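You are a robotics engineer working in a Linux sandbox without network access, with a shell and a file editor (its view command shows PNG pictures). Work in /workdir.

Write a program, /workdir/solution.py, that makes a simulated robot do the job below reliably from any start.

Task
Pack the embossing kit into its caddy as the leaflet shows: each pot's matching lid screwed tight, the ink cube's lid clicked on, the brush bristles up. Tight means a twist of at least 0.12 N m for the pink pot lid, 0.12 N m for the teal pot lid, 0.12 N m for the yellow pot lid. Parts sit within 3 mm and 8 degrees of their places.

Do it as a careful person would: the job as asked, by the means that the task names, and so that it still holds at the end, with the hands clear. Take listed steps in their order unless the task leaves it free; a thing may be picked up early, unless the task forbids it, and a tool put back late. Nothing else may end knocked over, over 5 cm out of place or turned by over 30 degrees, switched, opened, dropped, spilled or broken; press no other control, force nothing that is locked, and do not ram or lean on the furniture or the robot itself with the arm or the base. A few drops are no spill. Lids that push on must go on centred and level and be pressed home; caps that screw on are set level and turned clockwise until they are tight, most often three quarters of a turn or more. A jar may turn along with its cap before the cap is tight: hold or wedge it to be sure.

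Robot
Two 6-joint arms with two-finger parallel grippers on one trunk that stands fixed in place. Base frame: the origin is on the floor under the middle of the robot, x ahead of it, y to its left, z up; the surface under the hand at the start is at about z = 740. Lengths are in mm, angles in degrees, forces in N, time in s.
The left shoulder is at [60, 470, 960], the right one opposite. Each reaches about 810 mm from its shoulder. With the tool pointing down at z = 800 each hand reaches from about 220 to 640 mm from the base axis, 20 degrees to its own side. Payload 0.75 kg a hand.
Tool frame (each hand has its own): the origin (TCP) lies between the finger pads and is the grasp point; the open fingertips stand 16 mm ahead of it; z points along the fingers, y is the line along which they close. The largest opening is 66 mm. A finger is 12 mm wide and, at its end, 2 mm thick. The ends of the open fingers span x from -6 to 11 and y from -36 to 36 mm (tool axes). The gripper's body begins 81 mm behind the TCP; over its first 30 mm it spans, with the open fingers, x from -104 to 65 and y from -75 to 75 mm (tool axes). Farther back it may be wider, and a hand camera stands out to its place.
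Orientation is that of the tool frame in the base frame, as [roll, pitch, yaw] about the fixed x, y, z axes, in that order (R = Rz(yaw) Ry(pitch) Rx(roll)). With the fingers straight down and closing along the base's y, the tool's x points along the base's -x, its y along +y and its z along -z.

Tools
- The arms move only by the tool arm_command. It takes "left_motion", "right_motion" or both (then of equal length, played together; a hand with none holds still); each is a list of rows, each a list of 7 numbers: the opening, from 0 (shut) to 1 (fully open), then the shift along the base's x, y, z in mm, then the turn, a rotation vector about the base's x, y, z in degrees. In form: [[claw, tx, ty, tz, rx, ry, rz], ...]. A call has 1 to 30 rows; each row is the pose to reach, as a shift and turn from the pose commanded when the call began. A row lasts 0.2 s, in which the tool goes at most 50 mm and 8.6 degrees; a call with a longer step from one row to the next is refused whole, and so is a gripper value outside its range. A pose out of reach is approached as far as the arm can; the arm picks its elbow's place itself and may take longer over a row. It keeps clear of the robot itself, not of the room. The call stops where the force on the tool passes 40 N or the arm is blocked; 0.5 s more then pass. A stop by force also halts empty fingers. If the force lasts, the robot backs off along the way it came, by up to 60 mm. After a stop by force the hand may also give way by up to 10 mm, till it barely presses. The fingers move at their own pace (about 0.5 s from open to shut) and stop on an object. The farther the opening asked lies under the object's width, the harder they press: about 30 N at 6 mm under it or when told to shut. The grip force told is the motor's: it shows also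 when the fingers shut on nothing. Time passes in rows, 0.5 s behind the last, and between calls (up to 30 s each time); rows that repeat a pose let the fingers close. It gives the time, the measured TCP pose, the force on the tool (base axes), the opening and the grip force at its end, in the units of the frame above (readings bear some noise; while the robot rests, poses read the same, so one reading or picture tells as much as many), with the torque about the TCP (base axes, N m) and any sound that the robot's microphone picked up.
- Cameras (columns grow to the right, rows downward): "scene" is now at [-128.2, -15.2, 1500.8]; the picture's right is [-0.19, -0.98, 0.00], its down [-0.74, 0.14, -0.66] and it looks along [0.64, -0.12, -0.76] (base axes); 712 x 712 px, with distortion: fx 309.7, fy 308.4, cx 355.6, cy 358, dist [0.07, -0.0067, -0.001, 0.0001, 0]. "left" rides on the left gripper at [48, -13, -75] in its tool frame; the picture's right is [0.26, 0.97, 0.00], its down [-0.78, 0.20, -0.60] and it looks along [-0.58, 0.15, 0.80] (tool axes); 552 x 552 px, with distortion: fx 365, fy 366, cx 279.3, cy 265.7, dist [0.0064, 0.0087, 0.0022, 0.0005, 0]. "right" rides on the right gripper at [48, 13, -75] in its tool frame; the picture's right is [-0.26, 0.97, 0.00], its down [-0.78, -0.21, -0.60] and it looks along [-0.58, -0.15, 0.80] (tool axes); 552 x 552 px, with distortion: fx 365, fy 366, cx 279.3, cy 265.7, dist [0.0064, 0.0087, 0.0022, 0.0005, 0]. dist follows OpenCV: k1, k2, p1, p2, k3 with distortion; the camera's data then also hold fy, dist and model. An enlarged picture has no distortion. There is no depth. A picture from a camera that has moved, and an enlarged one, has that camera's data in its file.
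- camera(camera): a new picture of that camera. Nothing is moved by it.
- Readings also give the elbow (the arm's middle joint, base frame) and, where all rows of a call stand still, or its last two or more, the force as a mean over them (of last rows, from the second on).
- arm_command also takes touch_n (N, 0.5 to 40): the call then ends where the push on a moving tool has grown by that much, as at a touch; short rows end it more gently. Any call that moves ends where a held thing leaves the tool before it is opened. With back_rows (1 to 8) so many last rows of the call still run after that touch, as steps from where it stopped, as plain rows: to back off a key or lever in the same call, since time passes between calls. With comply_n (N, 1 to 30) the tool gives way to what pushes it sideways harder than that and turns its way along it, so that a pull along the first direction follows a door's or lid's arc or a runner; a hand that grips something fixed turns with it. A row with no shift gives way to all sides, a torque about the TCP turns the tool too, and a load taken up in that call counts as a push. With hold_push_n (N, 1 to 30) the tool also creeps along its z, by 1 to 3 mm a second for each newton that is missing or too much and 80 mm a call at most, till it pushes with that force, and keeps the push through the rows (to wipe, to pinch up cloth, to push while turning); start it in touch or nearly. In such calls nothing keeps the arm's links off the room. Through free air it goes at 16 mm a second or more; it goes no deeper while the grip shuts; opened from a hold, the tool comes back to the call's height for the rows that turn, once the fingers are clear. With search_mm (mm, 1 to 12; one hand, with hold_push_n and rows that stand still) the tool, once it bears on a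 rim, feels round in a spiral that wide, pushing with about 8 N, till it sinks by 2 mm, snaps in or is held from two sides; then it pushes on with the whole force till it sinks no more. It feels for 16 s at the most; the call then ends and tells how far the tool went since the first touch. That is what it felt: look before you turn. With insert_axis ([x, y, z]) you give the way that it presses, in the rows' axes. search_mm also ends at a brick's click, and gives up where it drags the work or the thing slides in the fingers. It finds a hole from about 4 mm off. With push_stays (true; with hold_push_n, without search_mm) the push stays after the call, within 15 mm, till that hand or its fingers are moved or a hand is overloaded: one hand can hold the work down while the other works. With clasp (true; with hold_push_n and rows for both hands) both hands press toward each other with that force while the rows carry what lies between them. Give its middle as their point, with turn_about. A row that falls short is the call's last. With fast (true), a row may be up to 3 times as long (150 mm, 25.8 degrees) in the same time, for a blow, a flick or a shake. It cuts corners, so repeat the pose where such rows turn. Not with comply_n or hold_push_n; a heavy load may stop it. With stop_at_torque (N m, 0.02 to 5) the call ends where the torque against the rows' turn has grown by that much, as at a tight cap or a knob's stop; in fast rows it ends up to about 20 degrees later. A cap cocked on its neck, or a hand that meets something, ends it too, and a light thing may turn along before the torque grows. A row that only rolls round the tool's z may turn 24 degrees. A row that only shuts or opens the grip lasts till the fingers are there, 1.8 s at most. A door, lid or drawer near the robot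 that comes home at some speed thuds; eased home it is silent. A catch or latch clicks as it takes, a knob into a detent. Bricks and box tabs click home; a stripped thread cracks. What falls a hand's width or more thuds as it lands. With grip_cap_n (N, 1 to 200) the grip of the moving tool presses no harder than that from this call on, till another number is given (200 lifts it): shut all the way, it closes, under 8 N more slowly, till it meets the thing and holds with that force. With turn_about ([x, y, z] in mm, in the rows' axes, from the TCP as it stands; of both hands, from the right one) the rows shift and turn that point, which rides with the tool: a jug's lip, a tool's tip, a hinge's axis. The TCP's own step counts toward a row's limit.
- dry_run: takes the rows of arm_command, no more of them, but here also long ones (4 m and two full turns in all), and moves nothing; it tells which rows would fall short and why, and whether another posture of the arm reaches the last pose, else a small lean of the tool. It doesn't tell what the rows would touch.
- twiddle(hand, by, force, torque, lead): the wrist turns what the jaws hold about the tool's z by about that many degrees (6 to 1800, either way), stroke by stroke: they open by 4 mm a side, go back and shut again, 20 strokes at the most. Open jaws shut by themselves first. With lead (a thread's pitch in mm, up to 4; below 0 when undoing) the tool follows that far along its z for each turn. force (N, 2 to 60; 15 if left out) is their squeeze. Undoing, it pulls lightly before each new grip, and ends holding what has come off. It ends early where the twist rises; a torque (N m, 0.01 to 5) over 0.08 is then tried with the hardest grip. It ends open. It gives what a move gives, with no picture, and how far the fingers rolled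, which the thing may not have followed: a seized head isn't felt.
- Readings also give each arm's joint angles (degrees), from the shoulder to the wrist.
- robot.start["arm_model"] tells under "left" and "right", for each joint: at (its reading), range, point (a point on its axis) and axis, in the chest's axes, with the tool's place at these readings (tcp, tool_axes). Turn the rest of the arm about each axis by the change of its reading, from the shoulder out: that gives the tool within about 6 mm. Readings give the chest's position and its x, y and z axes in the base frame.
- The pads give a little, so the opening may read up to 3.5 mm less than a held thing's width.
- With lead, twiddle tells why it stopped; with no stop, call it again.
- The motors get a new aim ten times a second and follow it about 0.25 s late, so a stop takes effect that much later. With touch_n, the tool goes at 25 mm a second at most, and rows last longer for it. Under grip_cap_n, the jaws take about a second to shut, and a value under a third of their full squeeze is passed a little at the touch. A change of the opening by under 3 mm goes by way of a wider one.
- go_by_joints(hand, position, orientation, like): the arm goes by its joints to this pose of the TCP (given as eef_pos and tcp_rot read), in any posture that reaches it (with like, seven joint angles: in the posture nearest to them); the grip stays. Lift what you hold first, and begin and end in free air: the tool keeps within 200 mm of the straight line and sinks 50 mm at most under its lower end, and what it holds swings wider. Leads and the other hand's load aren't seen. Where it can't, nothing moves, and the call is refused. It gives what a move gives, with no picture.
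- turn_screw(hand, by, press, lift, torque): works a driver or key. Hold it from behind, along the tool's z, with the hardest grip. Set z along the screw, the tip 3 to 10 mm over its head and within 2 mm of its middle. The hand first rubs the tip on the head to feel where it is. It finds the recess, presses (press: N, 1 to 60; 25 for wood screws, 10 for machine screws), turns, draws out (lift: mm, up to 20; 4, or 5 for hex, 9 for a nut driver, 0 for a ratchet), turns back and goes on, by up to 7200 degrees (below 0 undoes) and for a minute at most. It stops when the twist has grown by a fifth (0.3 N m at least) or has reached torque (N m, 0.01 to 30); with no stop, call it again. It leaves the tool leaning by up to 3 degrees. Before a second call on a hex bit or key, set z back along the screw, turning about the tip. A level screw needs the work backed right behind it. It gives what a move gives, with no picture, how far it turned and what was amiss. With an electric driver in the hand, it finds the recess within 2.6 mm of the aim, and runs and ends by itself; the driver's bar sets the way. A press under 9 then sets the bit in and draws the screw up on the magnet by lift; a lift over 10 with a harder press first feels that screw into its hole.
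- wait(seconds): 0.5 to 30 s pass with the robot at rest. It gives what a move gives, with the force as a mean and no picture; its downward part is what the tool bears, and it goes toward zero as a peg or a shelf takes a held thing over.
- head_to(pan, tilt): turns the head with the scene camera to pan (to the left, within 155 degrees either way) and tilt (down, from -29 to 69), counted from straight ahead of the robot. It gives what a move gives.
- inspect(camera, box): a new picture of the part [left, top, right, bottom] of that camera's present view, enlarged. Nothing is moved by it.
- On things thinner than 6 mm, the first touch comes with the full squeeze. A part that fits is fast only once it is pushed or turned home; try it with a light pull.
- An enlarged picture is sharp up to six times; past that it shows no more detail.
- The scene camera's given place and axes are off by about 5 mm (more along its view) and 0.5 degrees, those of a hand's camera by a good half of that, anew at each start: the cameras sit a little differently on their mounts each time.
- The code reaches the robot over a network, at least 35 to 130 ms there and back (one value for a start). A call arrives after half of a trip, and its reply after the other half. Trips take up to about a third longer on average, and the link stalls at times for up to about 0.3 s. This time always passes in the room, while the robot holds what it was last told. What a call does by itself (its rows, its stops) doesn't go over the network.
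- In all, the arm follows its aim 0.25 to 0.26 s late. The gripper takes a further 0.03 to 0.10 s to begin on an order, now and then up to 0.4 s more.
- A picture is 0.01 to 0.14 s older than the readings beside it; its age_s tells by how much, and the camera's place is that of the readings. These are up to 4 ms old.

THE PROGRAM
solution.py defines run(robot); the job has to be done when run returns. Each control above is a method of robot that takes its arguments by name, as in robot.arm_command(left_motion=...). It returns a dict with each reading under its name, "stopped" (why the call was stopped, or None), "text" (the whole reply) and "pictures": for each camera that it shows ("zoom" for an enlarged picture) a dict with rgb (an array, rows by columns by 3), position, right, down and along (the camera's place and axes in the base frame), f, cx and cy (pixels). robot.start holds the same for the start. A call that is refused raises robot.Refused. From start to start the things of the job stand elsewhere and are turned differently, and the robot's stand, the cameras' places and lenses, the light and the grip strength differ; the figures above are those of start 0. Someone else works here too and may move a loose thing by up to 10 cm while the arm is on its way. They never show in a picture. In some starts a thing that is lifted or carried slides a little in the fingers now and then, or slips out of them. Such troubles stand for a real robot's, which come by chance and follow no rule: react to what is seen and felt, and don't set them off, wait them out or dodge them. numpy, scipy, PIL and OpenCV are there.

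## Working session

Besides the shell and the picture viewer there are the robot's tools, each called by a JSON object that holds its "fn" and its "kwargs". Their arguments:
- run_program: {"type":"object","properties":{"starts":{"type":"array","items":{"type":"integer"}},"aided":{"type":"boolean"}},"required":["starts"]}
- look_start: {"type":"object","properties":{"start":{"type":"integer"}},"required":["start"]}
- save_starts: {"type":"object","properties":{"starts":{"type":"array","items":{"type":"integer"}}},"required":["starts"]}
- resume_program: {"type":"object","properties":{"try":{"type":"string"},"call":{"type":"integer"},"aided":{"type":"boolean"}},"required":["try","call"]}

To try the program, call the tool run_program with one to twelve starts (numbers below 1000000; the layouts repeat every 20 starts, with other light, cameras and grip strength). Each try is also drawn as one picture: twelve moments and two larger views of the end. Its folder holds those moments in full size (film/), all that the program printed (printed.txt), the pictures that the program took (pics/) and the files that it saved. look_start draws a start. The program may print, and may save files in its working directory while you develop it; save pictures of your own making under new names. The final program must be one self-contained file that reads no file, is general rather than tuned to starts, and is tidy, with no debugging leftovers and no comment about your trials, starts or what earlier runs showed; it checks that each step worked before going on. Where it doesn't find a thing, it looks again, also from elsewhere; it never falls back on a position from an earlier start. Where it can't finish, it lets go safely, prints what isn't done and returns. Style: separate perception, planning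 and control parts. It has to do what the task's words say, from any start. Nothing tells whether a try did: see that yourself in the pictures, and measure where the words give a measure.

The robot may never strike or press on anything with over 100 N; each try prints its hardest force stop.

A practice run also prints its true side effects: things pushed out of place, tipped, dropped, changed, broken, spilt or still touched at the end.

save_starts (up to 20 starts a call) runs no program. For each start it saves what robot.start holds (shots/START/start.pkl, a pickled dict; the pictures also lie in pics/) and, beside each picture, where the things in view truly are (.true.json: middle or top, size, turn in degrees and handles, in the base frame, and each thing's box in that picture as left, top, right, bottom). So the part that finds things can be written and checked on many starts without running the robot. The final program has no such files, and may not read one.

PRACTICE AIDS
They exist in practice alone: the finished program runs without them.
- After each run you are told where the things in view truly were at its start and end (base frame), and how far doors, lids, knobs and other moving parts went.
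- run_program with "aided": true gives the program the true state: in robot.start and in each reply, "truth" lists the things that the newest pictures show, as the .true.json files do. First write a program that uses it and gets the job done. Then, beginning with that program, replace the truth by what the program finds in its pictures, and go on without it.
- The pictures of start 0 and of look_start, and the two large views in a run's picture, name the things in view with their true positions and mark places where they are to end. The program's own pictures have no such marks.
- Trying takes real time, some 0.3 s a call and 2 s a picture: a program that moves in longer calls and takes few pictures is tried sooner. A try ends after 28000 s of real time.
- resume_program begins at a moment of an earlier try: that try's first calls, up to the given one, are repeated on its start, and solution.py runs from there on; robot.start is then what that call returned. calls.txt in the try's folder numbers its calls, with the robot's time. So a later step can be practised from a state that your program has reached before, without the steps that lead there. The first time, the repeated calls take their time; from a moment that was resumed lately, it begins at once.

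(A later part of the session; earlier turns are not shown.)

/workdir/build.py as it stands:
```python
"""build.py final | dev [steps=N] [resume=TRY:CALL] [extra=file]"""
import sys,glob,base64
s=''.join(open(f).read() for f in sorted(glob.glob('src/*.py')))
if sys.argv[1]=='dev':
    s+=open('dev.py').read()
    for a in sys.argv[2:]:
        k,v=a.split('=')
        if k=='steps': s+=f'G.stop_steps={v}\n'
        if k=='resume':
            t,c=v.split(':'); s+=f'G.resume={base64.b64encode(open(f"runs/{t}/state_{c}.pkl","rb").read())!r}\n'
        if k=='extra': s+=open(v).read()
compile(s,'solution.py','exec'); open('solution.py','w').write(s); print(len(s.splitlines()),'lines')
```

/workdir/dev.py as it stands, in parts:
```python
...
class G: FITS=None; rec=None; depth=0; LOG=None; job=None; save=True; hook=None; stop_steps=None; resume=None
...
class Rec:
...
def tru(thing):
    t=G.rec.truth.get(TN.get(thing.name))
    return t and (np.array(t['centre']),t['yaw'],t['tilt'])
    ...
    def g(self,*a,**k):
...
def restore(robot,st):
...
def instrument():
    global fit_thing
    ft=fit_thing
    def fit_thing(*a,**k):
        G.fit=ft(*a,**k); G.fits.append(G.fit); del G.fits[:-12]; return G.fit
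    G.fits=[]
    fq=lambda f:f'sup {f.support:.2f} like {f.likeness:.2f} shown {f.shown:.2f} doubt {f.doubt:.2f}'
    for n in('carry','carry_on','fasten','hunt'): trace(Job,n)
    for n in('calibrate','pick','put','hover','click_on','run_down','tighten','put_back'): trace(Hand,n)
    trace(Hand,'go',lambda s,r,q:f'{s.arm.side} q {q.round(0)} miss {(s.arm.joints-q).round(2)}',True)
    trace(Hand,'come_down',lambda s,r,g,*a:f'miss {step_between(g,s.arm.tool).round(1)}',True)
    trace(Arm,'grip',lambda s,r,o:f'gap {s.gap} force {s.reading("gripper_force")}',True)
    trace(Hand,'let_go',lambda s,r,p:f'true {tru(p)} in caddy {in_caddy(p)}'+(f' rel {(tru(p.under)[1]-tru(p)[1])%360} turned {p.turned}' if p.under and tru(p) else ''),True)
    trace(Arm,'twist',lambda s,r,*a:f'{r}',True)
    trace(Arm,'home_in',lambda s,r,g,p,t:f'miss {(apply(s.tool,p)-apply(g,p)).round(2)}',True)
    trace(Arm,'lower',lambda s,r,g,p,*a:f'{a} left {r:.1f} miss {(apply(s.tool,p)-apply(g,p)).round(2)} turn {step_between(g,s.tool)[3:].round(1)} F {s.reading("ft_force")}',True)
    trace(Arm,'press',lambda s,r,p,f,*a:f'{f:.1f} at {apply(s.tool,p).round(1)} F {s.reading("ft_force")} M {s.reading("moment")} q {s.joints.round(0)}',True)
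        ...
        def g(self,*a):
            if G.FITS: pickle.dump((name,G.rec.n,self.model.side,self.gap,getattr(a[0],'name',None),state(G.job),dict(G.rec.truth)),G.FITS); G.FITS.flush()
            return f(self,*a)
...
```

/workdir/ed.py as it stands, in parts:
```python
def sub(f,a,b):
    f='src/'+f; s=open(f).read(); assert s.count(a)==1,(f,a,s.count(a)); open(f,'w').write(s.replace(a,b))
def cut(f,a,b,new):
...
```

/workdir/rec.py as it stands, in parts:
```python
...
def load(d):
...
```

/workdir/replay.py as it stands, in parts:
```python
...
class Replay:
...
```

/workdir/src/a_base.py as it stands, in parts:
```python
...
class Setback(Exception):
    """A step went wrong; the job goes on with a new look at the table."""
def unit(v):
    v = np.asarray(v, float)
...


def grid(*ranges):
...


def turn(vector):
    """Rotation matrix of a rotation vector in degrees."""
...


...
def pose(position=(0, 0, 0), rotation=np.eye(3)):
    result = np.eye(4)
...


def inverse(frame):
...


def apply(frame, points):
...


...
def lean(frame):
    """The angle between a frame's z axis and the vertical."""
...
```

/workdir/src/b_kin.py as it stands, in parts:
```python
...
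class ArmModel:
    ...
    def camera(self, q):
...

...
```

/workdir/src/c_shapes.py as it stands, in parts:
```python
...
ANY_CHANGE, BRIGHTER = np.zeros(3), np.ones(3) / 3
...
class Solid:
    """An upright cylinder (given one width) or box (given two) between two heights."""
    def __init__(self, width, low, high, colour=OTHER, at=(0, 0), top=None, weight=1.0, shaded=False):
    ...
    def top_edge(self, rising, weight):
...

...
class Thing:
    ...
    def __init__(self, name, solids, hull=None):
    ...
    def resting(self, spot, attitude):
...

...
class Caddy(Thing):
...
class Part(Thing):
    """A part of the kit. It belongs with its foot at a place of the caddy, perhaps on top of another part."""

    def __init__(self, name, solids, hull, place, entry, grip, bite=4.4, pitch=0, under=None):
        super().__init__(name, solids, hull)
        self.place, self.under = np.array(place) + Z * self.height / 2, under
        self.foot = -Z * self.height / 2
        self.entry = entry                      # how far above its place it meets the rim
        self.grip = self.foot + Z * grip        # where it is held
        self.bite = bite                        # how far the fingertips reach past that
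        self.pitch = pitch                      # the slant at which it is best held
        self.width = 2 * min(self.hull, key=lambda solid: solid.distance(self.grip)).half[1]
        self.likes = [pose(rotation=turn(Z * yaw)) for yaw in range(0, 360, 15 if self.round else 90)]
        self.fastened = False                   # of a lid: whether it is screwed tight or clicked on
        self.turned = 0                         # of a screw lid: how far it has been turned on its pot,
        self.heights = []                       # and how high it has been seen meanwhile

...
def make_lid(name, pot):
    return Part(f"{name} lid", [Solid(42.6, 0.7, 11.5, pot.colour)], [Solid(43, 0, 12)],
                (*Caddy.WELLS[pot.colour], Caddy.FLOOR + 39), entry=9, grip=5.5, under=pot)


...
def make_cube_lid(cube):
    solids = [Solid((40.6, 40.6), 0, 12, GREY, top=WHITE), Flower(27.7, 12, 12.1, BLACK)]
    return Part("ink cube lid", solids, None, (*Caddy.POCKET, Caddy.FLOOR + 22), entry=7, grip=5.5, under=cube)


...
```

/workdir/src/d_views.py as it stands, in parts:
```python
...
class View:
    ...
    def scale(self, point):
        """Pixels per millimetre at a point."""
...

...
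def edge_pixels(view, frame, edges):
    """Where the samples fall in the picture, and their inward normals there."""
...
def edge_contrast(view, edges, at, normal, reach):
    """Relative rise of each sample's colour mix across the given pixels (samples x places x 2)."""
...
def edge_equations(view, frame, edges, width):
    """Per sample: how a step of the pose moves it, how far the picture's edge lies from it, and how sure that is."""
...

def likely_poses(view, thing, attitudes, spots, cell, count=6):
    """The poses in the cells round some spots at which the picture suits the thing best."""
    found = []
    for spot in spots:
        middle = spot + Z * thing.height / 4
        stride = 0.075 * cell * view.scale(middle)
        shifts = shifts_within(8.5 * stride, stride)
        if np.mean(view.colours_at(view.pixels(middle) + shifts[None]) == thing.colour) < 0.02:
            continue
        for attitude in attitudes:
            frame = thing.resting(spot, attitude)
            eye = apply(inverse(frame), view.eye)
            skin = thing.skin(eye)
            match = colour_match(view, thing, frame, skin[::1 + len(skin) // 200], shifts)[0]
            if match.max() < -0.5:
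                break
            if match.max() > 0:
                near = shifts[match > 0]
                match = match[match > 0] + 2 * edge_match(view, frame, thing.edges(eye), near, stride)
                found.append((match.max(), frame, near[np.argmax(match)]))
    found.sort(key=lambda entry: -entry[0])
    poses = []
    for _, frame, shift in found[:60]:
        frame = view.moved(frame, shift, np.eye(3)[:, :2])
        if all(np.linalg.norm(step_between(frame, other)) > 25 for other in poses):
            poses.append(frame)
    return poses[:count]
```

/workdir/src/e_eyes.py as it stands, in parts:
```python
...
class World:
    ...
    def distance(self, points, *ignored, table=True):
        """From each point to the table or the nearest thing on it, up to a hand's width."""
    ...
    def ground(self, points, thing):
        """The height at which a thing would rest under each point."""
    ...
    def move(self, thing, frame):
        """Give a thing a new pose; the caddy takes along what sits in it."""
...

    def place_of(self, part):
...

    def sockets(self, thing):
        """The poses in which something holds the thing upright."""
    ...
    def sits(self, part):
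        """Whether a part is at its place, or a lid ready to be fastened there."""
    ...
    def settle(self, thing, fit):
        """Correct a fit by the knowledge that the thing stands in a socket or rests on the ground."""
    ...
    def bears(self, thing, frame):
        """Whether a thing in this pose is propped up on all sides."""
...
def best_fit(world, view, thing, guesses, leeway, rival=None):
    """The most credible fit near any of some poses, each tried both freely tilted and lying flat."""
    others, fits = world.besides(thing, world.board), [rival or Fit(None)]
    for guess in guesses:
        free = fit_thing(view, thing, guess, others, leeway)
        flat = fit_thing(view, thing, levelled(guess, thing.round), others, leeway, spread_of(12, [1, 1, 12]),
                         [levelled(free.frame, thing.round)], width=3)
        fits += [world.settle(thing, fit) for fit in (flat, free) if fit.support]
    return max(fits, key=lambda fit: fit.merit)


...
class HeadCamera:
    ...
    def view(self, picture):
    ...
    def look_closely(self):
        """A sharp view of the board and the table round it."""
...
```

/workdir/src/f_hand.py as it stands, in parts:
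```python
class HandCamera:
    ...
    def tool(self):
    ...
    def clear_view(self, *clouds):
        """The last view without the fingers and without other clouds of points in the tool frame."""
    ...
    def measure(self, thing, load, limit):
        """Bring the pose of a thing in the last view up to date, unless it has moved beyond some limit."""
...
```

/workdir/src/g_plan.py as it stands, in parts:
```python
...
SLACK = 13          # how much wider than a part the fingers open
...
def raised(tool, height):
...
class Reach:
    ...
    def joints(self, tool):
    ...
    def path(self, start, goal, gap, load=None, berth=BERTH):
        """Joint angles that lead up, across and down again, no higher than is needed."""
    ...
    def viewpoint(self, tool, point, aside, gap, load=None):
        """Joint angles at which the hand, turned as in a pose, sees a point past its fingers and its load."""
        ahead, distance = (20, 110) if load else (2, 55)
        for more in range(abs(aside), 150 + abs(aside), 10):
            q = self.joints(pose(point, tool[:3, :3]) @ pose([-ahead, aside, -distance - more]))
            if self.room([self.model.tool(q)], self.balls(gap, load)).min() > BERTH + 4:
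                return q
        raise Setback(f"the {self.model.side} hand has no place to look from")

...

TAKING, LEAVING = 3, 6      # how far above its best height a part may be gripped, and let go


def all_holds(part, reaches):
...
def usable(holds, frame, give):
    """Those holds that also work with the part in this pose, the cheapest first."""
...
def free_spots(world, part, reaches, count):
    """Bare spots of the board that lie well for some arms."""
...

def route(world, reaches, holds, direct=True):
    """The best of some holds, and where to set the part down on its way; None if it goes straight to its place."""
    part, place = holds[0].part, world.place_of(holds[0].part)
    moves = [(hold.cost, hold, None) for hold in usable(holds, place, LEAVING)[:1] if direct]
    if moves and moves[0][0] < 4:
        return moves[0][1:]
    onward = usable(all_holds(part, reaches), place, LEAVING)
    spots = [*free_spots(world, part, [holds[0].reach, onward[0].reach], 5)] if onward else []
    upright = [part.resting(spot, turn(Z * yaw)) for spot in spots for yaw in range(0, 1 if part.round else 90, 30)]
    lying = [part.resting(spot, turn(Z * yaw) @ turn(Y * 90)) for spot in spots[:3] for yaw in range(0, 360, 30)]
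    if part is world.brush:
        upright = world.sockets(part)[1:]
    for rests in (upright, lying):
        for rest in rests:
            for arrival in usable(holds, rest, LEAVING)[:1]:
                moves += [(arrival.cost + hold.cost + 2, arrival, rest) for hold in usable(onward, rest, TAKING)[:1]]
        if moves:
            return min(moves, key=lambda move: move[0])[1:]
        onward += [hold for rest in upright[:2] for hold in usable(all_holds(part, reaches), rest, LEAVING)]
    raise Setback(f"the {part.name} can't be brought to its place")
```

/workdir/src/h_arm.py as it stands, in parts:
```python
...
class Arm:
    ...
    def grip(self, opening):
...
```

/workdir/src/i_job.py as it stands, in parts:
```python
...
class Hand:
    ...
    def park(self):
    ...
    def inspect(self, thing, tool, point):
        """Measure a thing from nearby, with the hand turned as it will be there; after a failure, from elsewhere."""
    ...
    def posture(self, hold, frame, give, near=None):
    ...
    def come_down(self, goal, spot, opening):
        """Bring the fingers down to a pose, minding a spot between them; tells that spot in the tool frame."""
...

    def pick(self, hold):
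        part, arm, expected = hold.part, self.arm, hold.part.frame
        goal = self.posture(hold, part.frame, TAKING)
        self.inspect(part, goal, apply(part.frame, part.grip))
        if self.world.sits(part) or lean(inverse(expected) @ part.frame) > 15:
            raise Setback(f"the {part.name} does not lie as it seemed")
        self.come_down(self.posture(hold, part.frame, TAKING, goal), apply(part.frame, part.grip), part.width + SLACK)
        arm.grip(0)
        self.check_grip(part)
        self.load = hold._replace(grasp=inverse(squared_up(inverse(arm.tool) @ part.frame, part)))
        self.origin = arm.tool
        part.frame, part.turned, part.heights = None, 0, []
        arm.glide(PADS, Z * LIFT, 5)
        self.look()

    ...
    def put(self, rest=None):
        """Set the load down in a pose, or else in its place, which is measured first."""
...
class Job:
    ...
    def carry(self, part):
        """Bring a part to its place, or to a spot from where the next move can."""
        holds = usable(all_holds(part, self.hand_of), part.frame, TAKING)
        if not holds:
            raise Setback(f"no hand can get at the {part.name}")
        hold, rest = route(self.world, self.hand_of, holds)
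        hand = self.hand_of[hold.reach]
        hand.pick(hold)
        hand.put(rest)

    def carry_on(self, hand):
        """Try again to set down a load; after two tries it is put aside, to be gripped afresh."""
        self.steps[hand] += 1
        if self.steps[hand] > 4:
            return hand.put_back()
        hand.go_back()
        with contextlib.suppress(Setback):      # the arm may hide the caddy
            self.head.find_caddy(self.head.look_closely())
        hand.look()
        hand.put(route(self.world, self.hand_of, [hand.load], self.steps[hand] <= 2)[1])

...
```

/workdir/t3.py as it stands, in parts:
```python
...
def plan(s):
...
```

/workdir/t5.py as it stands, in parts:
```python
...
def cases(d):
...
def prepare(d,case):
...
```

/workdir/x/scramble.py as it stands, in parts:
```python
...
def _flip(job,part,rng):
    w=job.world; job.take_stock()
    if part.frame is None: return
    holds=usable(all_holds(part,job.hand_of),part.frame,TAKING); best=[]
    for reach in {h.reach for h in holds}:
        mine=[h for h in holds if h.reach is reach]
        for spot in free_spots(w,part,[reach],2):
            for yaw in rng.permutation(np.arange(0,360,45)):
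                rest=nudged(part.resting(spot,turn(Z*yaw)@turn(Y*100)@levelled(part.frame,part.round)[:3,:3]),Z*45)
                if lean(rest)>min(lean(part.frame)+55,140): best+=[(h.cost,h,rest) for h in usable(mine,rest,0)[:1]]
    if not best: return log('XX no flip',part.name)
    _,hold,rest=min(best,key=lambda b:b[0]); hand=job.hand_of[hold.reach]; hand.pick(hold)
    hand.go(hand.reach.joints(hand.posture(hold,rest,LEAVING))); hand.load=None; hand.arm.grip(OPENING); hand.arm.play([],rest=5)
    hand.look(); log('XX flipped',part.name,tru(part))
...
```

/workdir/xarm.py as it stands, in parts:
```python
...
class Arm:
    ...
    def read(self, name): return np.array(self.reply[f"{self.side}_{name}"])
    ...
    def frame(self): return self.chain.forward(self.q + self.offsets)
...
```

View /workdir/v/a.png

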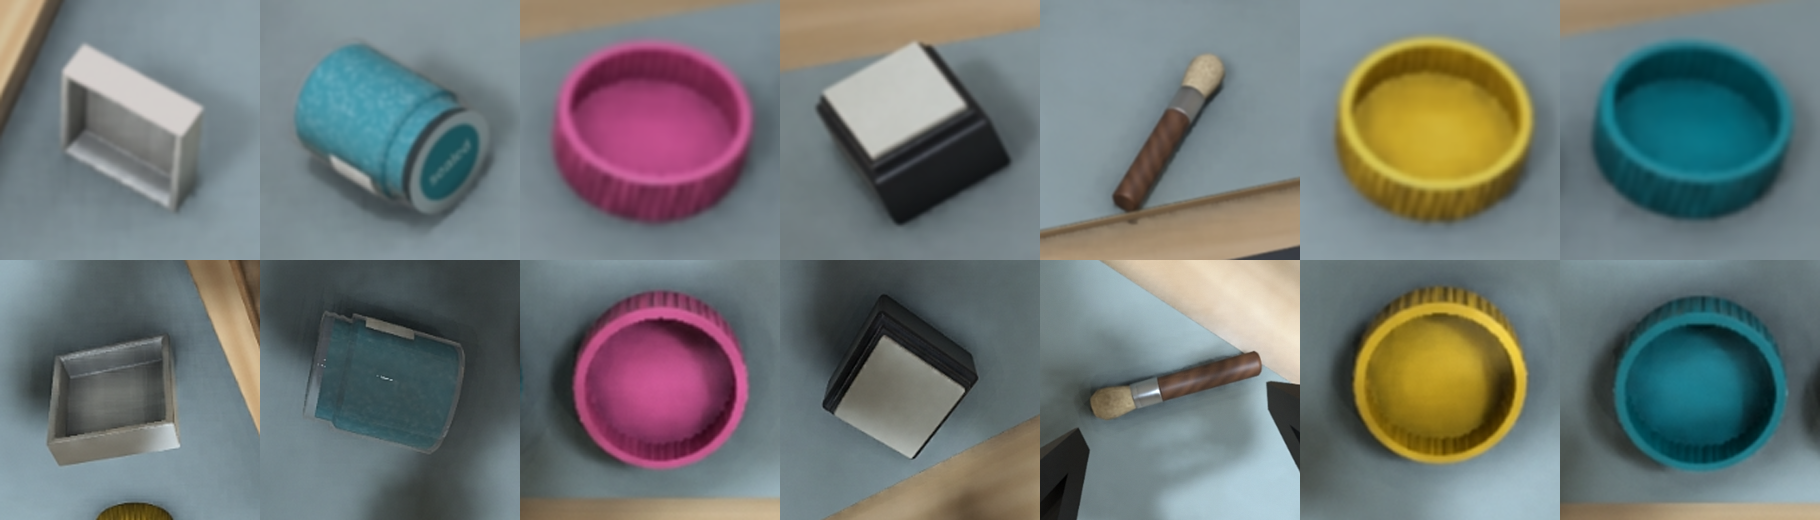

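```bash
cd /workdir && cat ed.py && cat > /tmp/e.py <<'EOF'
from ed import *
sub('c_shapes.py','''    def __init__(self, name, solids, hull, place, entry, grip, bite=4.4, pitch=0, under=None):
        super().__init__(name, solids, hull)
        self.place, self.under = np.array(place) + Z * self.height / 2, under
        self.foot = -Z * self.height / 2
''','''    def __init__(self, name, solids, hull, place, entry, grip, bite=4.4, pitch=0, under=None, hollow=None):
        super().__init__(name, solids, hull)
        self.place, self.under = np.array(place) + Z * self.height / 2, under
        self.foot = -Z * self.height / 2
        self.hollow = hollow and Solid(hollow, self.foot[2], self.foot[2])
''')
sub('c_shapes.py','entry=9, grip=5.5, under=pot)','entry=9, grip=5.5, under=pot, hollow=37)')
sub('c_shapes.py','''    return Part("ink cube lid", solids, None, (*Caddy.POCKET, Caddy.FLOOR + 22), entry=7, grip=5.5, under=cube)''',
'''    return Part("ink cube lid", solids, None, (*Caddy.POCKET, Caddy.FLOOR + 22),
                entry=7, grip=5.5, under=cube, hollow=(37, 37))''')
sub('d_views.py','''def likely_poses(''','''def side_up(view, lid, frame):
    """A lid's pose or that turned over, by whether the view shows its hollow."""
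    facing = frame[:3, 2] @ unit(view.eye - frame[:3, 3])
    if not lid.hollow or abs(facing) < 0.25:
        return frame
    top_seen, hollow_seen = (frame, frame @ pose(rotation=turn(X * 180)))[::1 if facing > 0 else -1]
    _, _, sure, visible = edge_equations(view, hollow_seen, lid.hollow.top_edge(-BRIGHTER, 1), 2)
    HOL.append((np.sum(sure > 0.5), visible.sum(), facing))
    return hollow_seen if np.sum(sure > 0.5) > 0.6 * visible.sum() + 3 else top_seen


def likely_poses(''')
EOF
PYTHONPATH=. python /tmp/e.py && cat > t18.py <<'EOF'
"""share of hollow edge found on lids, head and hand"""
import sys; A=sys.argv[1:]; sys.argv=['x']
exec(open('t5.py').read().split("if __name__")[0])
HOL=[]
def one(d):
    out=[]
    for k in cases(d):
        if k[0]=='measure' and k[4].endswith('lid'):
            job,h,th=prepare(d,k)
            if job.world.sits(th): continue
            try: h.camera.measure(th,h.load,99)
            except Setback: continue
            HOL.clear(); side_up(h.camera.clear_view(),th,th.frame)
            if HOL: out.append((d,k[1],'hand',th.name,tru(th)[2],*HOL[0]))
    R=load(d); seen=set()
    for n in sorted(int(f.split('_')[-1][:-4]) for f in glob.glob(f'runs/{d}/state_*.pkl'))[1:]:
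        k=next((i for i in range(n+1,min(n+6,len(R))) if R[i][0]=='inspect'),None)
        if d.startswith('050'): k=210
        st=pickle.load(open(f'runs/{d}/state_{n}.pkl','rb'))
        if k is None or any(h[-1] for h in st['hands']): continue
        rec=Rec(Replay(R,k-1,k+2)); rec.n=k-1
        for _,_,r in R[:k+3]:
            for t in r.get('truth',[]): rec.truth[t['name']]=t
        job=G.job=restore(rec,st); w=job.world; v=None
        for p in [*w.lids,w.cube_lid]:
            if p.frame is None or not tru(p): continue
            key=(p.name,*np.round(tru(p)[0]/15))
            if key in seen or np.linalg.norm(tru(p)[0]-p.frame[:3,3])>15: continue
            seen.add(key); v=v or job.head.look_closely(); f=best_fit(w,v,p,[p.frame],6)
            if f.frame is None: continue
            HOL.clear(); side_up(v,p,f.frame)
            if HOL: out.append((d,k,'head',p.name,tru(p)[2],*HOL[0]))
    return out
with Pool(2) as p: res=sum(p.map(one,[x.split('/')[1] for a in A for x in glob.glob(f'runs/{a}*')],1),[])
for cam in('head','hand'):
  for name in('pink lid','teal lid','yellow lid','ink cube lid'):
    for up in(True,False):
        r=sorted([(round(x[5]/max(x[6],1),2),int(x[6]),x[0][:3]+x[0][-2:],x[1]) for x in res if x[2]==cam and x[3]==name and (x[4]<60)==up],reverse=up)
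        print(cam,name,'up' if up else 'DOWN',len(r),[(float(a),*b) for a,*b in r[:4]])
EOF
timeout 560 python t18.py 047 048 050_start65
```

```text
def sub(f,a,b):
    f='src/'+f; s=open(f).read(); assert s.count(a)==1,(f,a,s.count(a)); open(f,'w').write(s.replace(a,b))
def cut(f,a,b,new):
    f='src/'+f; s=open(f).read(); assert s.count(a)==1,(f,a,s.count(a)); i=s.index(a); j=len(s) if b is None else s.index(b,i+1); open(f,'w').write(s[:i]+new+s[j:])
head pink lid up 39 [(0.13, 53, '04862', 201), (0.11, 53, '04866', 221), (0.11, 53, '04754', 235), (0.11, 53, '04753', 32)]
head pink lid DOWN 2 [(1.0, 53, '04860', 299), (1.0, 53, '05065', 210)]
head teal lid up 45 [(0.32, 53, '04873', 91), (0.3, 53, '04753', 32), (0.25, 53, '04870', 736), (0.25, 53, '04870', 487)]
head teal lid DOWN 2 [(1.0, 53, '04860', 1441), (1.0, 53, '05065', 210)]
head yellow lid up 38 [(0.75, 53, '04866', 88), (0.55, 53, '04860', 104), (0.53, 53, '04754', 47), (0.53, 53, '04751', 31)]
head yellow lid DOWN 3 [(1.0, 53, '04870', 647), (1.0, 53, '04870', 1387), (1.0, 53, '05065', 210)]
head ink cube lid up 25 [(0.0, 68, '04873', 91), (0.0, 68, '04870', 62), (0.0, 68, '04866', 726), (0.0, 68, '04866', 88)]
head ink cube lid DOWN 1 [(0.68, 68, '05065', 210)]
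hand pink lid up 15 [(0.02, 53, '04870', 186), (0.02, 53, '04754', 205), (0.0, 53, '05065', 66), (0.0, 53, '04873', 134)]
hand pink lid DOWN 11 [(0.81, 53, '04860', 401), (0.83, 53, '04860', 711), (0.85, 53, '04860', 1219), (0.87, 53, '04860', 603)]
hand teal lid up 15 [(0.04, 53, '04866', 308), (0.0, 53, '05065', 84), (0.0, 53, '04873', 276), (0.0, 53, '04873', 261)]
hand teal lid DOWN 2 [(0.77, 53, '04860', 1445), (0.91, 53, '04860', 1345)]
hand yellow lid up 14 [(0.0, 53, '05065', 110), (0.0, 53, '04873', 403), (0.0, 53, '04870', 541), (0.0, 53, '04866', 433)]
hand yellow lid DOWN 10 [(0.62, 53, '04870', 564), (1.0, 53, '04870', 651), (1.0, 53, '04870', 740), (1.0, 53, '04870', 832)]
hand ink cube lid up 13 [(0.0, 68, '05065', 130), (0.0, 68, '04866', 691), (0.0, 68, '04864', 742), (0.0, 68, '04864', 719)]
hand ink cube lid DOWN 0 []
```

```bash
cd /workdir && cat > /tmp/e.py <<'EOF'
from ed import *
cut('d_views.py','''    _, _, sure, visible = edge_equations(view, hollow_seen''','''

def likely_poses''','''    edges = lid.hollow.top_edge(-BRIGHTER, 1)
    at, normal = edge_pixels(view, hollow_seen, edges)
    darker, seen = edge_contrast(view, edges, at[:, None], normal, 1.3 * view.scale(frame[:3, 3]))
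    HOL.append((np.sum(darker > 0.1), seen.sum(), facing))
    return hollow_seen if np.sum(darker > 0.1) > 0.3 * seen.sum() + 3 else top_seen
''')
EOF
PYTHONPATH=. python /tmp/e.py && timeout 560 python t18.py 047 048 050_start65
```

```text
head pink lid up 39 [(0.0, 53, '04873', 205), (0.0, 53, '04873', 163), (0.0, 53, '04873', 91), (0.0, 53, '04870', 297)]
head pink lid DOWN 2 [(1.0, 53, '04860', 299), (1.0, 53, '05065', 210)]
head teal lid up 45 [(0.45, 53, '04753', 32), (0.4, 53, '04873', 91), (0.34, 53, '04860', 104), (0.34, 53, '04758', 32)]
head teal lid DOWN 2 [(1.0, 53, '04860', 1441), (1.0, 53, '05065', 210)]
head yellow lid up 38 [(0.28, 53, '04866', 88), (0.25, 53, '04751', 607), (0.15, 53, '04758', 327), (0.15, 53, '04758', 32)]
head yellow lid DOWN 3 [(1.0, 53, '04870', 647), (1.0, 53, '04870', 1387), (1.0, 53, '05065', 210)]
head ink cube lid up 25 [(0.0, 68, '04873', 91), (0.0, 68, '04870', 62), (0.0, 68, '04866', 726), (0.0, 68, '04866', 88)]
head ink cube lid DOWN 1 [(0.63, 68, '05065', 210)]
hand pink lid up 15 [(0.17, 53, '04870', 186), (0.06, 53, '04754', 205), (0.02, 53, '04866', 196), (0.02, 53, '04745', 161)]
hand pink lid DOWN 11 [(1.0, 53, '04860', 201), (1.0, 53, '04860', 303), (1.0, 53, '04860', 401), (1.0, 53, '04860', 500)]
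hand teal lid up 15 [(0.38, 53, '04751', 336), (0.34, 53, '04758', 294), (0.17, 53, '04864', 294), (0.15, 53, '04745', 296)]
hand teal lid DOWN 2 [(1.0, 53, '04860', 1345), (1.0, 53, '04860', 1445)]
hand yellow lid up 14 [(0.13, 53, '04870', 541), (0.11, 53, '04755', 450), (0.09, 53, '04745', 424), (0.08, 53, '04866', 433)]
hand yellow lid DOWN 10 [(0.87, 53, '04870', 564), (1.0, 53, '04870', 651), (1.0, 53, '04870', 740), (1.0, 53, '04870', 832)]
hand ink cube lid up 13 [(0.01, 68, '04864', 742), (0.0, 68, '05065', 130), (0.0, 68, '04866', 691), (0.0, 68, '04864', 719)]
hand ink cube lid DOWN 0 []
```

```bash
cd /workdir && cat > /tmp/e.py <<'EOF'
from ed import *
sub('d_views.py','HOL.append((np.sum(darker > 0.1), seen.sum(), facing))','HOL.append((np.median(darker) * 100, 100, facing))')
EOF
PYTHONPATH=. python /tmp/e.py && timeout 570 python t18.py 044 046 047 048 050_start65
```

```text
head pink lid up 73 [(0.0, 100, '04873', 205), (0.0, 100, '04873', 163), (0.0, 100, '04873', 91), (0.0, 100, '04870', 297)]
head pink lid DOWN 2 [(0.4399999976158142, 100, '04860', 299), (0.44999998807907104, 100, '05065', 210)]
head teal lid up 77 [(0.07000000029802322, 100, '04860', 104), (0.07000000029802322, 100, '04753', 32), (0.07000000029802322, 100, '04751', 366), (0.07000000029802322, 100, '04648', 34)]
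head teal lid DOWN 2 [(0.550000011920929, 100, '04860', 1441), (0.5699999928474426, 100, '05065', 210)]
head yellow lid up 71 [(0.09000000357627869, 100, '04866', 88), (0.07999999821186066, 100, '04751', 607), (0.07999999821186066, 100, '04646', 32), (0.07999999821186066, 100, '04449', 31)]
head yellow lid DOWN 3 [(0.6000000238418579, 100, '05065', 210), (0.6299999952316284, 100, '04870', 647), (0.6299999952316284, 100, '04870', 1387)]
head ink cube lid up 42 [(0.0, 100, '04873', 91), (0.0, 100, '04870', 62), (0.0, 100, '04866', 726), (0.0, 100, '04866', 88)]
head ink cube lid DOWN 1 [(0.15000000596046448, 100, '05065', 210)]
hand pink lid up 24 [(0.03999999910593033, 100, '04870', 186), (0.03999999910593033, 100, '04441', 162), (0.029999999329447746, 100, '04752', 224), (0.029999999329447746, 100, '04645', 162)]
hand pink lid DOWN 11 [(0.4399999976158142, 100, '04860', 1219), (0.44999998807907104, 100, '04860', 401), (0.44999998807907104, 100, '04860', 603), (0.44999998807907104, 100, '04860', 711)]
hand teal lid up 25 [(0.07000000029802322, 100, '04648', 466), (0.07000000029802322, 100, '04441', 291), (0.05999999865889549, 100, '04751', 336), (0.05000000074505806, 100, '04642', 305)]
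hand teal lid DOWN 2 [(0.4099999964237213, 100, '04860', 1445), (0.5299999713897705, 100, '04860', 1345)]
hand yellow lid up 26 [(0.05999999865889549, 100, '04870', 541), (0.05000000074505806, 100, '04755', 450), (0.05000000074505806, 100, '04751', 576), (0.05000000074505806, 100, '04441', 467)]
hand yellow lid DOWN 10 [(0.44999998807907104, 100, '04870', 564), (0.5, 100, '04870', 1112), (0.5099999904632568, 100, '04870', 832), (0.5199999809265137, 100, '04870', 925)]
hand ink cube lid up 21 [(0.0, 100, '05065', 130), (0.0, 100, '04866', 691), (0.0, 100, '04864', 742), (0.0, 100, '04864', 719)]
hand ink cube lid DOWN 0 []
```

```bash
cd /workdir && cat > /tmp/e.py <<'EOF'
from ed import *
sub('c_shapes.py',', under=None, hollow=None):',', under=None):')
sub('c_shapes.py','''        self.hollow = hollow and Solid(hollow, self.foot[2], self.foot[2])
''','')
sub('c_shapes.py','''entry=9, grip=5.5, under=pot, hollow=37)
''','''entry=9, grip=5.5, under=pot)


LID_HOLLOW = Solid(37, -6, -6).top_edge(-BRIGHTER, 1)       # the inner edge of a screw lid's rim
''')
sub('c_shapes.py','''Caddy.FLOOR + 22),
                entry=7, grip=5.5, under=cube, hollow=(37, 37))''','''Caddy.FLOOR + 22), entry=7, grip=5.5, under=cube)''')
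cut('d_views.py','def side_up(','''

def likely_poses''','''def by_its_hollow(view, frame):
    """A screw lid's pose or that turned over, by whether the view shows its hollow."""
    facing = frame[:3, 2] @ unit(view.eye - frame[:3, 3])
    top_seen, hollow_seen = (frame, frame @ pose(rotation=turn(X * 180)))[::1 if facing > 0 else -1]
    at, normal = edge_pixels(view, hollow_seen, LID_HOLLOW)
    darker, seen = edge_contrast(view, LID_HOLLOW, at[:, None], normal, 1.3 * view.scale(frame[:3, 3]))
    if abs(facing) < 0.3 or seen.mean() < 0.5:
        return frame
    return hollow_seen if np.median(darker[seen]) > (0.25 if facing > 0 else 0.12) else top_seen
''')
sub('e_eyes.py','''        fits += [world.settle(thing, fit) for fit in (flat, free) if fit.support]
''','''        for fit in (fit for fit in (flat, free) if fit.support):
            if thing in world.lids:
                fit.frame = by_its_hollow(view, fit.frame)
            fits.append(world.settle(thing, fit))
''')
cut('g_plan.py','''    onward = usable(all_holds(part, reaches), place, LEAVING)''',None,'''    every = all_holds(part, reaches)
    onward = usable(every, place, LEAVING)
    spots = [*free_spots(world, part, [holds[0].reach, onward[0].reach], 5)] if onward else []
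    upright = world.sockets(part)[1:] if part is world.brush else rests_on(spots, part, 0)
    for rests in (upright, rests_on(spots[:3], part, 90)):
        for rest in rests:
            for arrival in usable(holds, rest, LEAVING)[:1]:
                moves += [(arrival.cost + hold.cost + 2, arrival, rest) for hold in usable(onward, rest, TAKING)[:1]]
        if moves:
            return min(moves, key=lambda move: move[0])[1:]
        onward += [hold for rest in upright[:2] for hold in usable(every, rest, LEAVING)]
    for rest in rests_on(spots, part, 180 if lean(part.frame) > 135 else 90):
        for arrival in usable(holds, rest, LEAVING):
            return arrival, rest
    raise Setback(f"the {part.name} can't be brought to its place")
''')
sub('g_plan.py','''def route(''','''def rests_on(spots, part, tip):
    """The poses in which a part lies on some spots, tipped over by an angle."""
    yaws = range(0, 360 if tip == 90 else 1 if part.round else 90, 30)
    return [part.resting(spot, turn(Z * yaw) @ turn(Y * tip)) for spot in spots for yaw in yaws]


def route(''')
EOF
PYTHONPATH=. python /tmp/e.py; cat t3.py | head -50
```

```text
"""offline planning test on the worlds that t4.py found"""
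import sys; ARG=sys.argv[1:]; sys.argv=['x']
exec(open('t4.py').read().split("if __name__")[0])
def world_of(s):
    w=World()
    for t,f in zip(w.things,pickle.load(open(f'/tmp/w{s}.pkl','rb')).values()): t.frame=f
    return w,[Reach(w,ArmModel(load(D[s])[0][2],h)) for h in('left','right')]
def pitch(g): return round(np.degrees(np.arctan2(g[2,0],-g[2,2])))
def plan(s):
    w,RS=world_of(s); t0=time.time(); o=[str([len([*r.lookouts(w.caddy.frame[:3,3],280)]) for r in RS])]
    for p in w.parts:
        o.append('|'+''.join(x[0] for x in p.name.split()))
        try:
            while p.frame is not None:
                hs=usable(all_holds(p,RS),p.frame,TAKING)
                if not hs: raise Setback('nohold')
                h,rest=route(w,RS,hs); o.append('%s%d(%.1f)'%(h.reach.model.side[0].upper(),pitch(h.grasp),h.cost)); r=h.reach
                a=r.posture(h,p.frame,TAKING)[1]; q=r.viewpoint(a,apply(p.frame,p.grip),0,66); r.path(r.parked,q,66); r.path(q,r.joints(raised(a,14)),66)
                p.frame=None; b=r.posture(h,w.place_of(p) if rest is None else rest,LEAVING)[1]
                q=r.viewpoint(b,apply(b@inverse(h.grasp),p.foot+Z*p.entry),0,p.width,h); r.path(r.joints(raised(a,24)),q,p.width,h); r.path(q,r.joints(raised(b,p.entry+10)),p.width,h)
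                p.frame=rest
        except Setback as e: o.append('FAIL '+str(e))
        p.frame=w.place_of(p)
        if p in w.lids:
            for f,c in((Reach.long_strokes,'s'),(Reach.firm_strokes,'f')):
                S=sorted((x for r in RS for x in f(r,p)),key=lambda x:x.cost)
                if not S: o.append('NOSTROKE'); continue
                x=S[0]; Q=np.array([x.reach.joints(t) for t in on_lid(p,x.tools)]); o.append(f'{c}{x.reach.model.side[0]}{-pitch(x.tools[-1])}/'+(str(6*len(Q)-6) if c=='s' else f'{Q[0,2]:.0f},{Q[-1,4]:.0f}{(Q[-1]-Q[0])[1:3].round(1)}'))
    return ' '.join([s,*o,'%.0fs'%(time.time()-t0)])
if __name__=='__main__':
    with Pool(2) as p:
        for o in p.imap(plan,ARG or [str(s) for s in range(20,40)]): print(o,flush=True)
```

```bash
cd /workdir && cat > /tmp/e.py <<'EOF'
from ed import *
cut('i_job.py','    def pick(self, hold):','''        arm.grip(0)
''','''    def aim(self, hold, give):
        """The tool's pose to take a part in, after a close look; None if that look calls for a new plan."""
        part, expected = hold.part, hold.part.frame
        goal = self.posture(hold, part.frame, give)
        self.inspect(part, goal, apply(part.frame, part.grip))
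        if self.world.sits(part):
            raise Setback(f"the {part.name} is in its place after all")
        cost, goal = self.reach.posture(hold, part.frame, give + 1, goal)
        return goal if cost < np.inf and lean(inverse(expected) @ part.frame) < 15 else None

    def pick(self, hold, goal):
        part, arm = hold.part, self.arm
        self.come_down(goal, apply(part.frame, part.grip), part.width + SLACK)
''')
cut('i_job.py','''        holds = usable(all_holds(part, self.hand_of), part.frame, TAKING)
''','''
    def carry_on''','''        every = all_holds(part, self.hand_of)
        for _ in range(3):
            give = TAKING if usable(every, part.frame, TAKING) else FISHING
            hold, rest = route(self.world, self.hand_of, part, usable(every, part.frame, give))
            hand, other = sorted(self.hands, key=lambda hand: hand.reach is not hold.reach)
            other.park()
            goal = hand.aim(hold, give)
            if goal is not None:
                hand.pick(hold, goal)
                return hand.put(rest)
        raise Setback(f"the {part.name} does not lie as it seemed")
''')
sub('i_job.py','route(self.world, self.hand_of, [hand.load],','route(self.world, self.hand_of, hand.load.part, [hand.load],')
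sub('g_plan.py','''TAKING, LEAVING = 3, 6      # how far above its best height a part may be gripped, and let go
''','''TAKING, LEAVING = 3, 6      # how far above its best height a part may be gripped, and let go
FISHING = 11                # and gripped if it has fallen into a hole
''')
sub('g_plan.py','def route(world, reaches, holds, direct=True):','def route(world, reaches, part, holds, direct=True):')
sub('g_plan.py','''    part, place = holds[0].part, world.place_of(holds[0].part)
''','''    if not holds:
        raise Setback(f"no hand can get at the {part.name}")
    place = world.place_of(part)
''')
EOF
PYTHONPATH=. python /tmp/e.py; sed -i 's/route(w,RS,hs)/route(w,RS,p,hs)/' t3.py; sed -i "s/('calibrate','pick',/('calibrate','aim','pick',/" dev.py; sed -i 's/hand.pick(hold)$/goal=hand.aim(hold,8)\n    if goal is None: return log("XX no aim")\n    hand.pick(hold,goal)/' x/scramble.py
cat > t19.py <<'EOF'
"""t19.py try:state : offline routes for fallen parts"""
import os; os.environ['OMP_NUM_THREADS']='1'
exec(open('replay.py').read())
from multiprocessing import Pool
G.LOG=open('/dev/null','w'); G.save=False
def pitch(g): return round(np.degrees(np.arctan2(g[2,0],-g[2,2])))
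def one(a):
    d,name,tip,seed=a; rng=np.random.default_rng(seed)
    n=sorted(int(f.split('_')[-1][:-4]) for f in glob.glob(f'runs/{d}/state_*.pkl'))[1]
    st=pickle.load(open(f'runs/{d}/state_{n}.pkl','rb'))
    class Rb: start=st['replies'][0]
    job=restore(Rb,st); w=job.world; RS=list(job.hand_of)
    for p in w.parts:
        if p.name==name: break
        p.frame=w.place_of(p)
    p.frame=None
    while True:
        s=w.board.frame[:3,3]+rng.uniform(-1,1,3)*[170,350,0]; s[2]=w.ground(s[None],p)[0]
        f=p.resting(s,turn(Z*rng.uniform(0,360))@turn(Y*tip))
        if w.distance(apply(f,p.cage)).min()>-0.1 and w.bears(p,f): break
    p.frame=f; o=[f'{d[-2:]} {name} {tip} at {f[:3,3].round()}']; t0=time.time()
    try:
        for _ in range(6):
            e=all_holds(p,RS); give=TAKING if usable(e,p.frame,TAKING) else FISHING
            h,rest=route(w,RS,p,usable(e,p.frame,give)); r=h.reach
            a=r.posture(h,p.frame,give)[1]; q=r.viewpoint(a,apply(p.frame,p.grip),0,66); r.path(r.parked,q,66); r.path(q,r.joints(raised(a,14)),66)
            p.frame=None; b=r.posture(h,w.place_of(p) if rest is None else rest,LEAVING)[1]
            o.append('%s%d(%.1f;%d/%d)>%s'%(h.reach.model.side[0].upper(),pitch(h.grasp),h.cost,180-lean(a),180-lean(b),'place' if rest is None else round(lean(rest))))
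            r.path(r.joints(raised(a,24)),r.joints(raised(b,p.entry+10)),p.width,h,24)
            p.frame=rest
            if rest is None: break
        else: o.append('LOOP')
    except Setback as e: o.append('FAIL '+str(e))
    return ' '.join([*o,'%.0fs'%(time.time()-t0)])
if __name__=='__main__':
    D=[x.split('/')[1] for x in sorted(glob.glob('runs/047*'))]; N=int(sys.argv[1])
    K=[(n,t) for n,t in[('teal pot',180),('teal lid',180),('teal lid',90),('ink cube',180),('ink cube',90),('ink cube lid',180),('brush',90)] if len(sys.argv)<3 or n in sys.argv[2:]]
    with Pool(2) as p:
        for o in p.imap(one,[(D[(i+j)%len(D)],n,t,i+10*j) for j,(n,t) in enumerate(K) for i in range(N)]): print(o,flush=True)
EOF
timeout 570 python t19.py 5
```

```text
45 teal pot 180 at [422. 229. 773.] L120(4.5;60/30)>90 R40(2.9;50/40)>place 4s
51 teal pot 180 at [423. -29. 773.] L130(4.5;50/40)>90 L-40(2.6;50/39)>place 4s
52 teal pot 180 at [ 373. -225.  773.] R-130(4.5;50/40)>90 R40(2.8;50/40)>place 4s
53 teal pot 180 at [ 307. -214.  773.] R120(4.9;60/33)>90 R40(2.7;50/39)>place 4s
54 teal pot 180 at [581.   9. 773.] L130(4.5;50/40)>90 R40(2.7;51/40)>place 5s
51 teal lid 180 at [ 491. -230.  755.] R130(4.6;50/40)>90 R-40(2.7;50/39)>place 4s
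52 teal lid 180 at [328. -85. 755.] R130(4.7;50/42)>90 R-40(2.7;51/39)>place 5s
53 teal lid 180 at [363. 283. 755.] L130(4.8;50/40)>90 L50(2.8;40/49)>place 2s
54 teal lid 180 at [578. 227. 755.] L130(4.5;50/40)>90 FAIL the left hand has no place to look from 4s
55 teal lid 180 at [450.  72. 755.] L130(4.5;50/40)>90 R50(2.7;40/50)>place 4s
52 teal lid 90 at [ 379. -111.  770.] R-40(2.9;51/39)>place 0s
53 teal lid 90 at [543.  45. 770.] L-80(1.6;31/10)>90 L40(2.7;50/40)>place 4s
54 teal lid 90 at [ 409. -232.  770.] R90(1.3;0/0)>90 R-40(2.6;50/39)>place 7s
55 teal lid 90 at [452. 154. 770.] L-50(3.1;40/49)>place 0s
58 teal lid 90 at [388. -87. 792.] R-40(2.8;50/39)>place 1s
53 ink cube 180 at [544. 228. 763.] L130(4.5;50/40)>90 L40(2.6;50/40)>0 L20(2.0;19/19)>place 1s
54 ink cube 180 at [ 591. -324.  763.] R160(3.7;20/20)>180 L130(4.6;50/40)>90 L40(2.6;50/40)>0 R-10(1.1;10/10)>place 3s
55 ink cube 180 at [284. -43. 763.] R130(4.7;50/40)>90 R40(3.7;50/39)>place 1s
58 ink cube 180 at [ 549. -356.  763.] R-150(5.9;30/60)>90 R-50(2.9;40/50)>0 R0(0.7;0/0)>place 1s
45 ink cube 180 at [402. 127. 763.] L130(4.5;50/40)>90 L40(2.7;50/40)>0 R-10(1.1;10/9)>place 2s
54 ink cube 90 at [532. 114. 768.] L-90(1.2;0/0)>90 L-50(2.7;40/50)>0 R-10(1.1;10/10)>place 2s
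55 ink cube 90 at [ 345. -143.  768.] R-80(1.0;10/10)>90 R40(3.6;50/39)>place 2s
58 ink cube 90 at [539. -63. 768.] R40(4.6;50/39)>place 1s
45 ink cube 90 at [ 437. -268.  768.] R50(3.5;40/50)>0 R0(0.8;0/0)>place 1s
51 ink cube 90 at [ 358. -145.  768.] R-50(2.7;40/50)>0 L-10(1.1;10/9)>place 1s
55 ink cube lid 180 at [497. 140. 755.] L130(4.6;50/40)>90 R50(2.8;40/49)>place 1s
58 ink cube lid 180 at [ 543. -218.  755.] R-140(5.8;40/50)>90 R40(3.7;50/39)>place 1s
45 ink cube lid 180 at [424. 253. 755.] L130(4.8;50/40)>90 L40(3.0;50/40)>0 R-10(0.5;10/9)>place 2s
51 ink cube lid 180 at [352. 141. 755.] L130(4.8;50/40)>90 L-40(2.6;50/39)>place 1s
52 ink cube lid 180 at [360. -71. 755.] R130(5.0;50/40)>90 R40(2.8;50/39)>place 1s
58 brush 90 at [ 386. -351.  757.] R-60(4.0;30/59)>place 1s
45 brush 90 at [364. 115. 757.] L-60(5.2;33/59)>place 1s
51 brush 90 at [524. 198. 757.] L-50(3.2;40/49)>place 0s
52 brush 90 at [475. 260. 757.] L-50(4.5;42/49)>place 1s
53 brush 90 at [ 569. -320.  757.] R-60(5.5;30/60)>place 1s
```

```bash
cd /workdir && cat > /tmp/e.py <<'EOF'
from ed import *
sub('g_plan.py','''        for more in range(abs(aside), 150 + abs(aside), 10):
            q = self.joints(pose(point, tool[:3, :3]) @ pose([-ahead, aside, -distance - more]))
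''','''        for rise, more in grid((0, 25, 50), range(abs(aside), 150 + abs(aside), 10)):
            q = self.joints(pose(point + Z * rise, tool[:3, :3]) @ pose([-ahead, aside, -distance - more]))
''')
EOF
PYTHONPATH=. python /tmp/e.py; ls runs/050_start65/state_*; python build.py dev resume=050_start65:243
```

```text
runs/050_start65/state_0.pkl
runs/050_start65/state_243.pkl
2078 lines
```

{"fn": "resume_program", "kwargs": {"try": "050_start65", "call": 243, "aided": true}}

```text
start 65: the program ran to its end; ended at 1867 s after 774 calls; force stops 0; side effects: none; picture: runs/051_start65/film.png
truly, at the start (base frame, mm): kit caddy middle [413.0, -88.0, 760.0], turned -34.0 degrees; pink powder pot middle [415.0, 210.0, 773.0], turned 125.0 degrees; teal powder pot middle [397.0, 69.0, 773.0], turned 107.0 degrees; yellow powder pot middle [289.0, 164.0, 773.0], turned -66.0 degrees; mini ink cube middle [510.0, 206.0, 763.0], turned 116.0 degrees; dusting brush middle [420.0, -390.0, 803.0], turned 90.0 degrees; pink pot lid middle [465.0, -240.0, 755.0], turned 90.0 degrees; teal pot lid middle [337.0, -388.0, 755.0], turned 180.0 degrees; yellow pot lid middle [274.0, -304.0, 755.0], turned 133.0 degrees; ink cube lid middle [366.0, -455.0, 751.0], turned 103.0 degrees; embossing kit project board middle [405.0, -75.0, 744.0], turned -90.0 degrees; brush stand middle [420.0, -390.0, 760.0], turned -90.0 degrees; embossing kit leaflet middle [711.0, -32.0, 873.0], turned -92.0 degrees; teal t-shirt middle [609.0, -578.0, 776.0], its own corners (two of the hem, then the upper outer ends) [[605.0, -499.0, 745.0], [613.0, -571.0, 745.0], [511.0, -627.0, 745.0], [686.0, -523.0, 745.0]], the middle of its top edge [586.0, -662.0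, 749.0], 20% lying open; shirt basket middle [600.0, -575.0, 765.0], turned -180.0 degrees
truly, at the end (base frame, mm): kit caddy middle [414.0, -89.0, 760.0], turned -34.0 degrees; pink powder pot middle [372.0, -24.0, 780.0], turned 89.0 degrees; teal powder pot middle [431.0, -63.0, 780.0], turned 5.0 degrees; yellow powder pot middle [489.0, -103.0, 780.0], turned 120.0 degrees; mini ink cube middle [365.0, -96.0, 770.0], turned 56.0 degrees; dusting brush middle [453.0, -155.0, 805.0], turned 125.0 degrees; pink pot lid middle [372.0, -24.0, 801.0], turned -40.0 degrees; teal pot lid middle [431.0, -63.0, 801.0], turned -114.0 degrees; yellow pot lid middle [489.0, -103.0, 801.0], turned 29.0 degrees; ink cube lid middle [365.0, -96.0, 784.0], turned -124.0 degrees; brush stand middle [417.0, -390.0, 760.0], turned -90.0 degrees; teal t-shirt middle [609.0, -578.0, 776.0], its own corners (two of the hem, then the upper outer ends) [[605.0, -499.0, 745.0], [613.0, -571.0, 745.0], [511.0, -627.0, 745.0], [686.0, -523.0, 745.0]], the middle of its top edge [586.0, -662.0, 749.0], 20% lying open; shirt basket middle [600.0, -575.0, 765.0], turned -180.0 degrees
Setback: the teal pot does not go in
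The kit is packed.
calls 774 clock 1867.0 cpu 68
```

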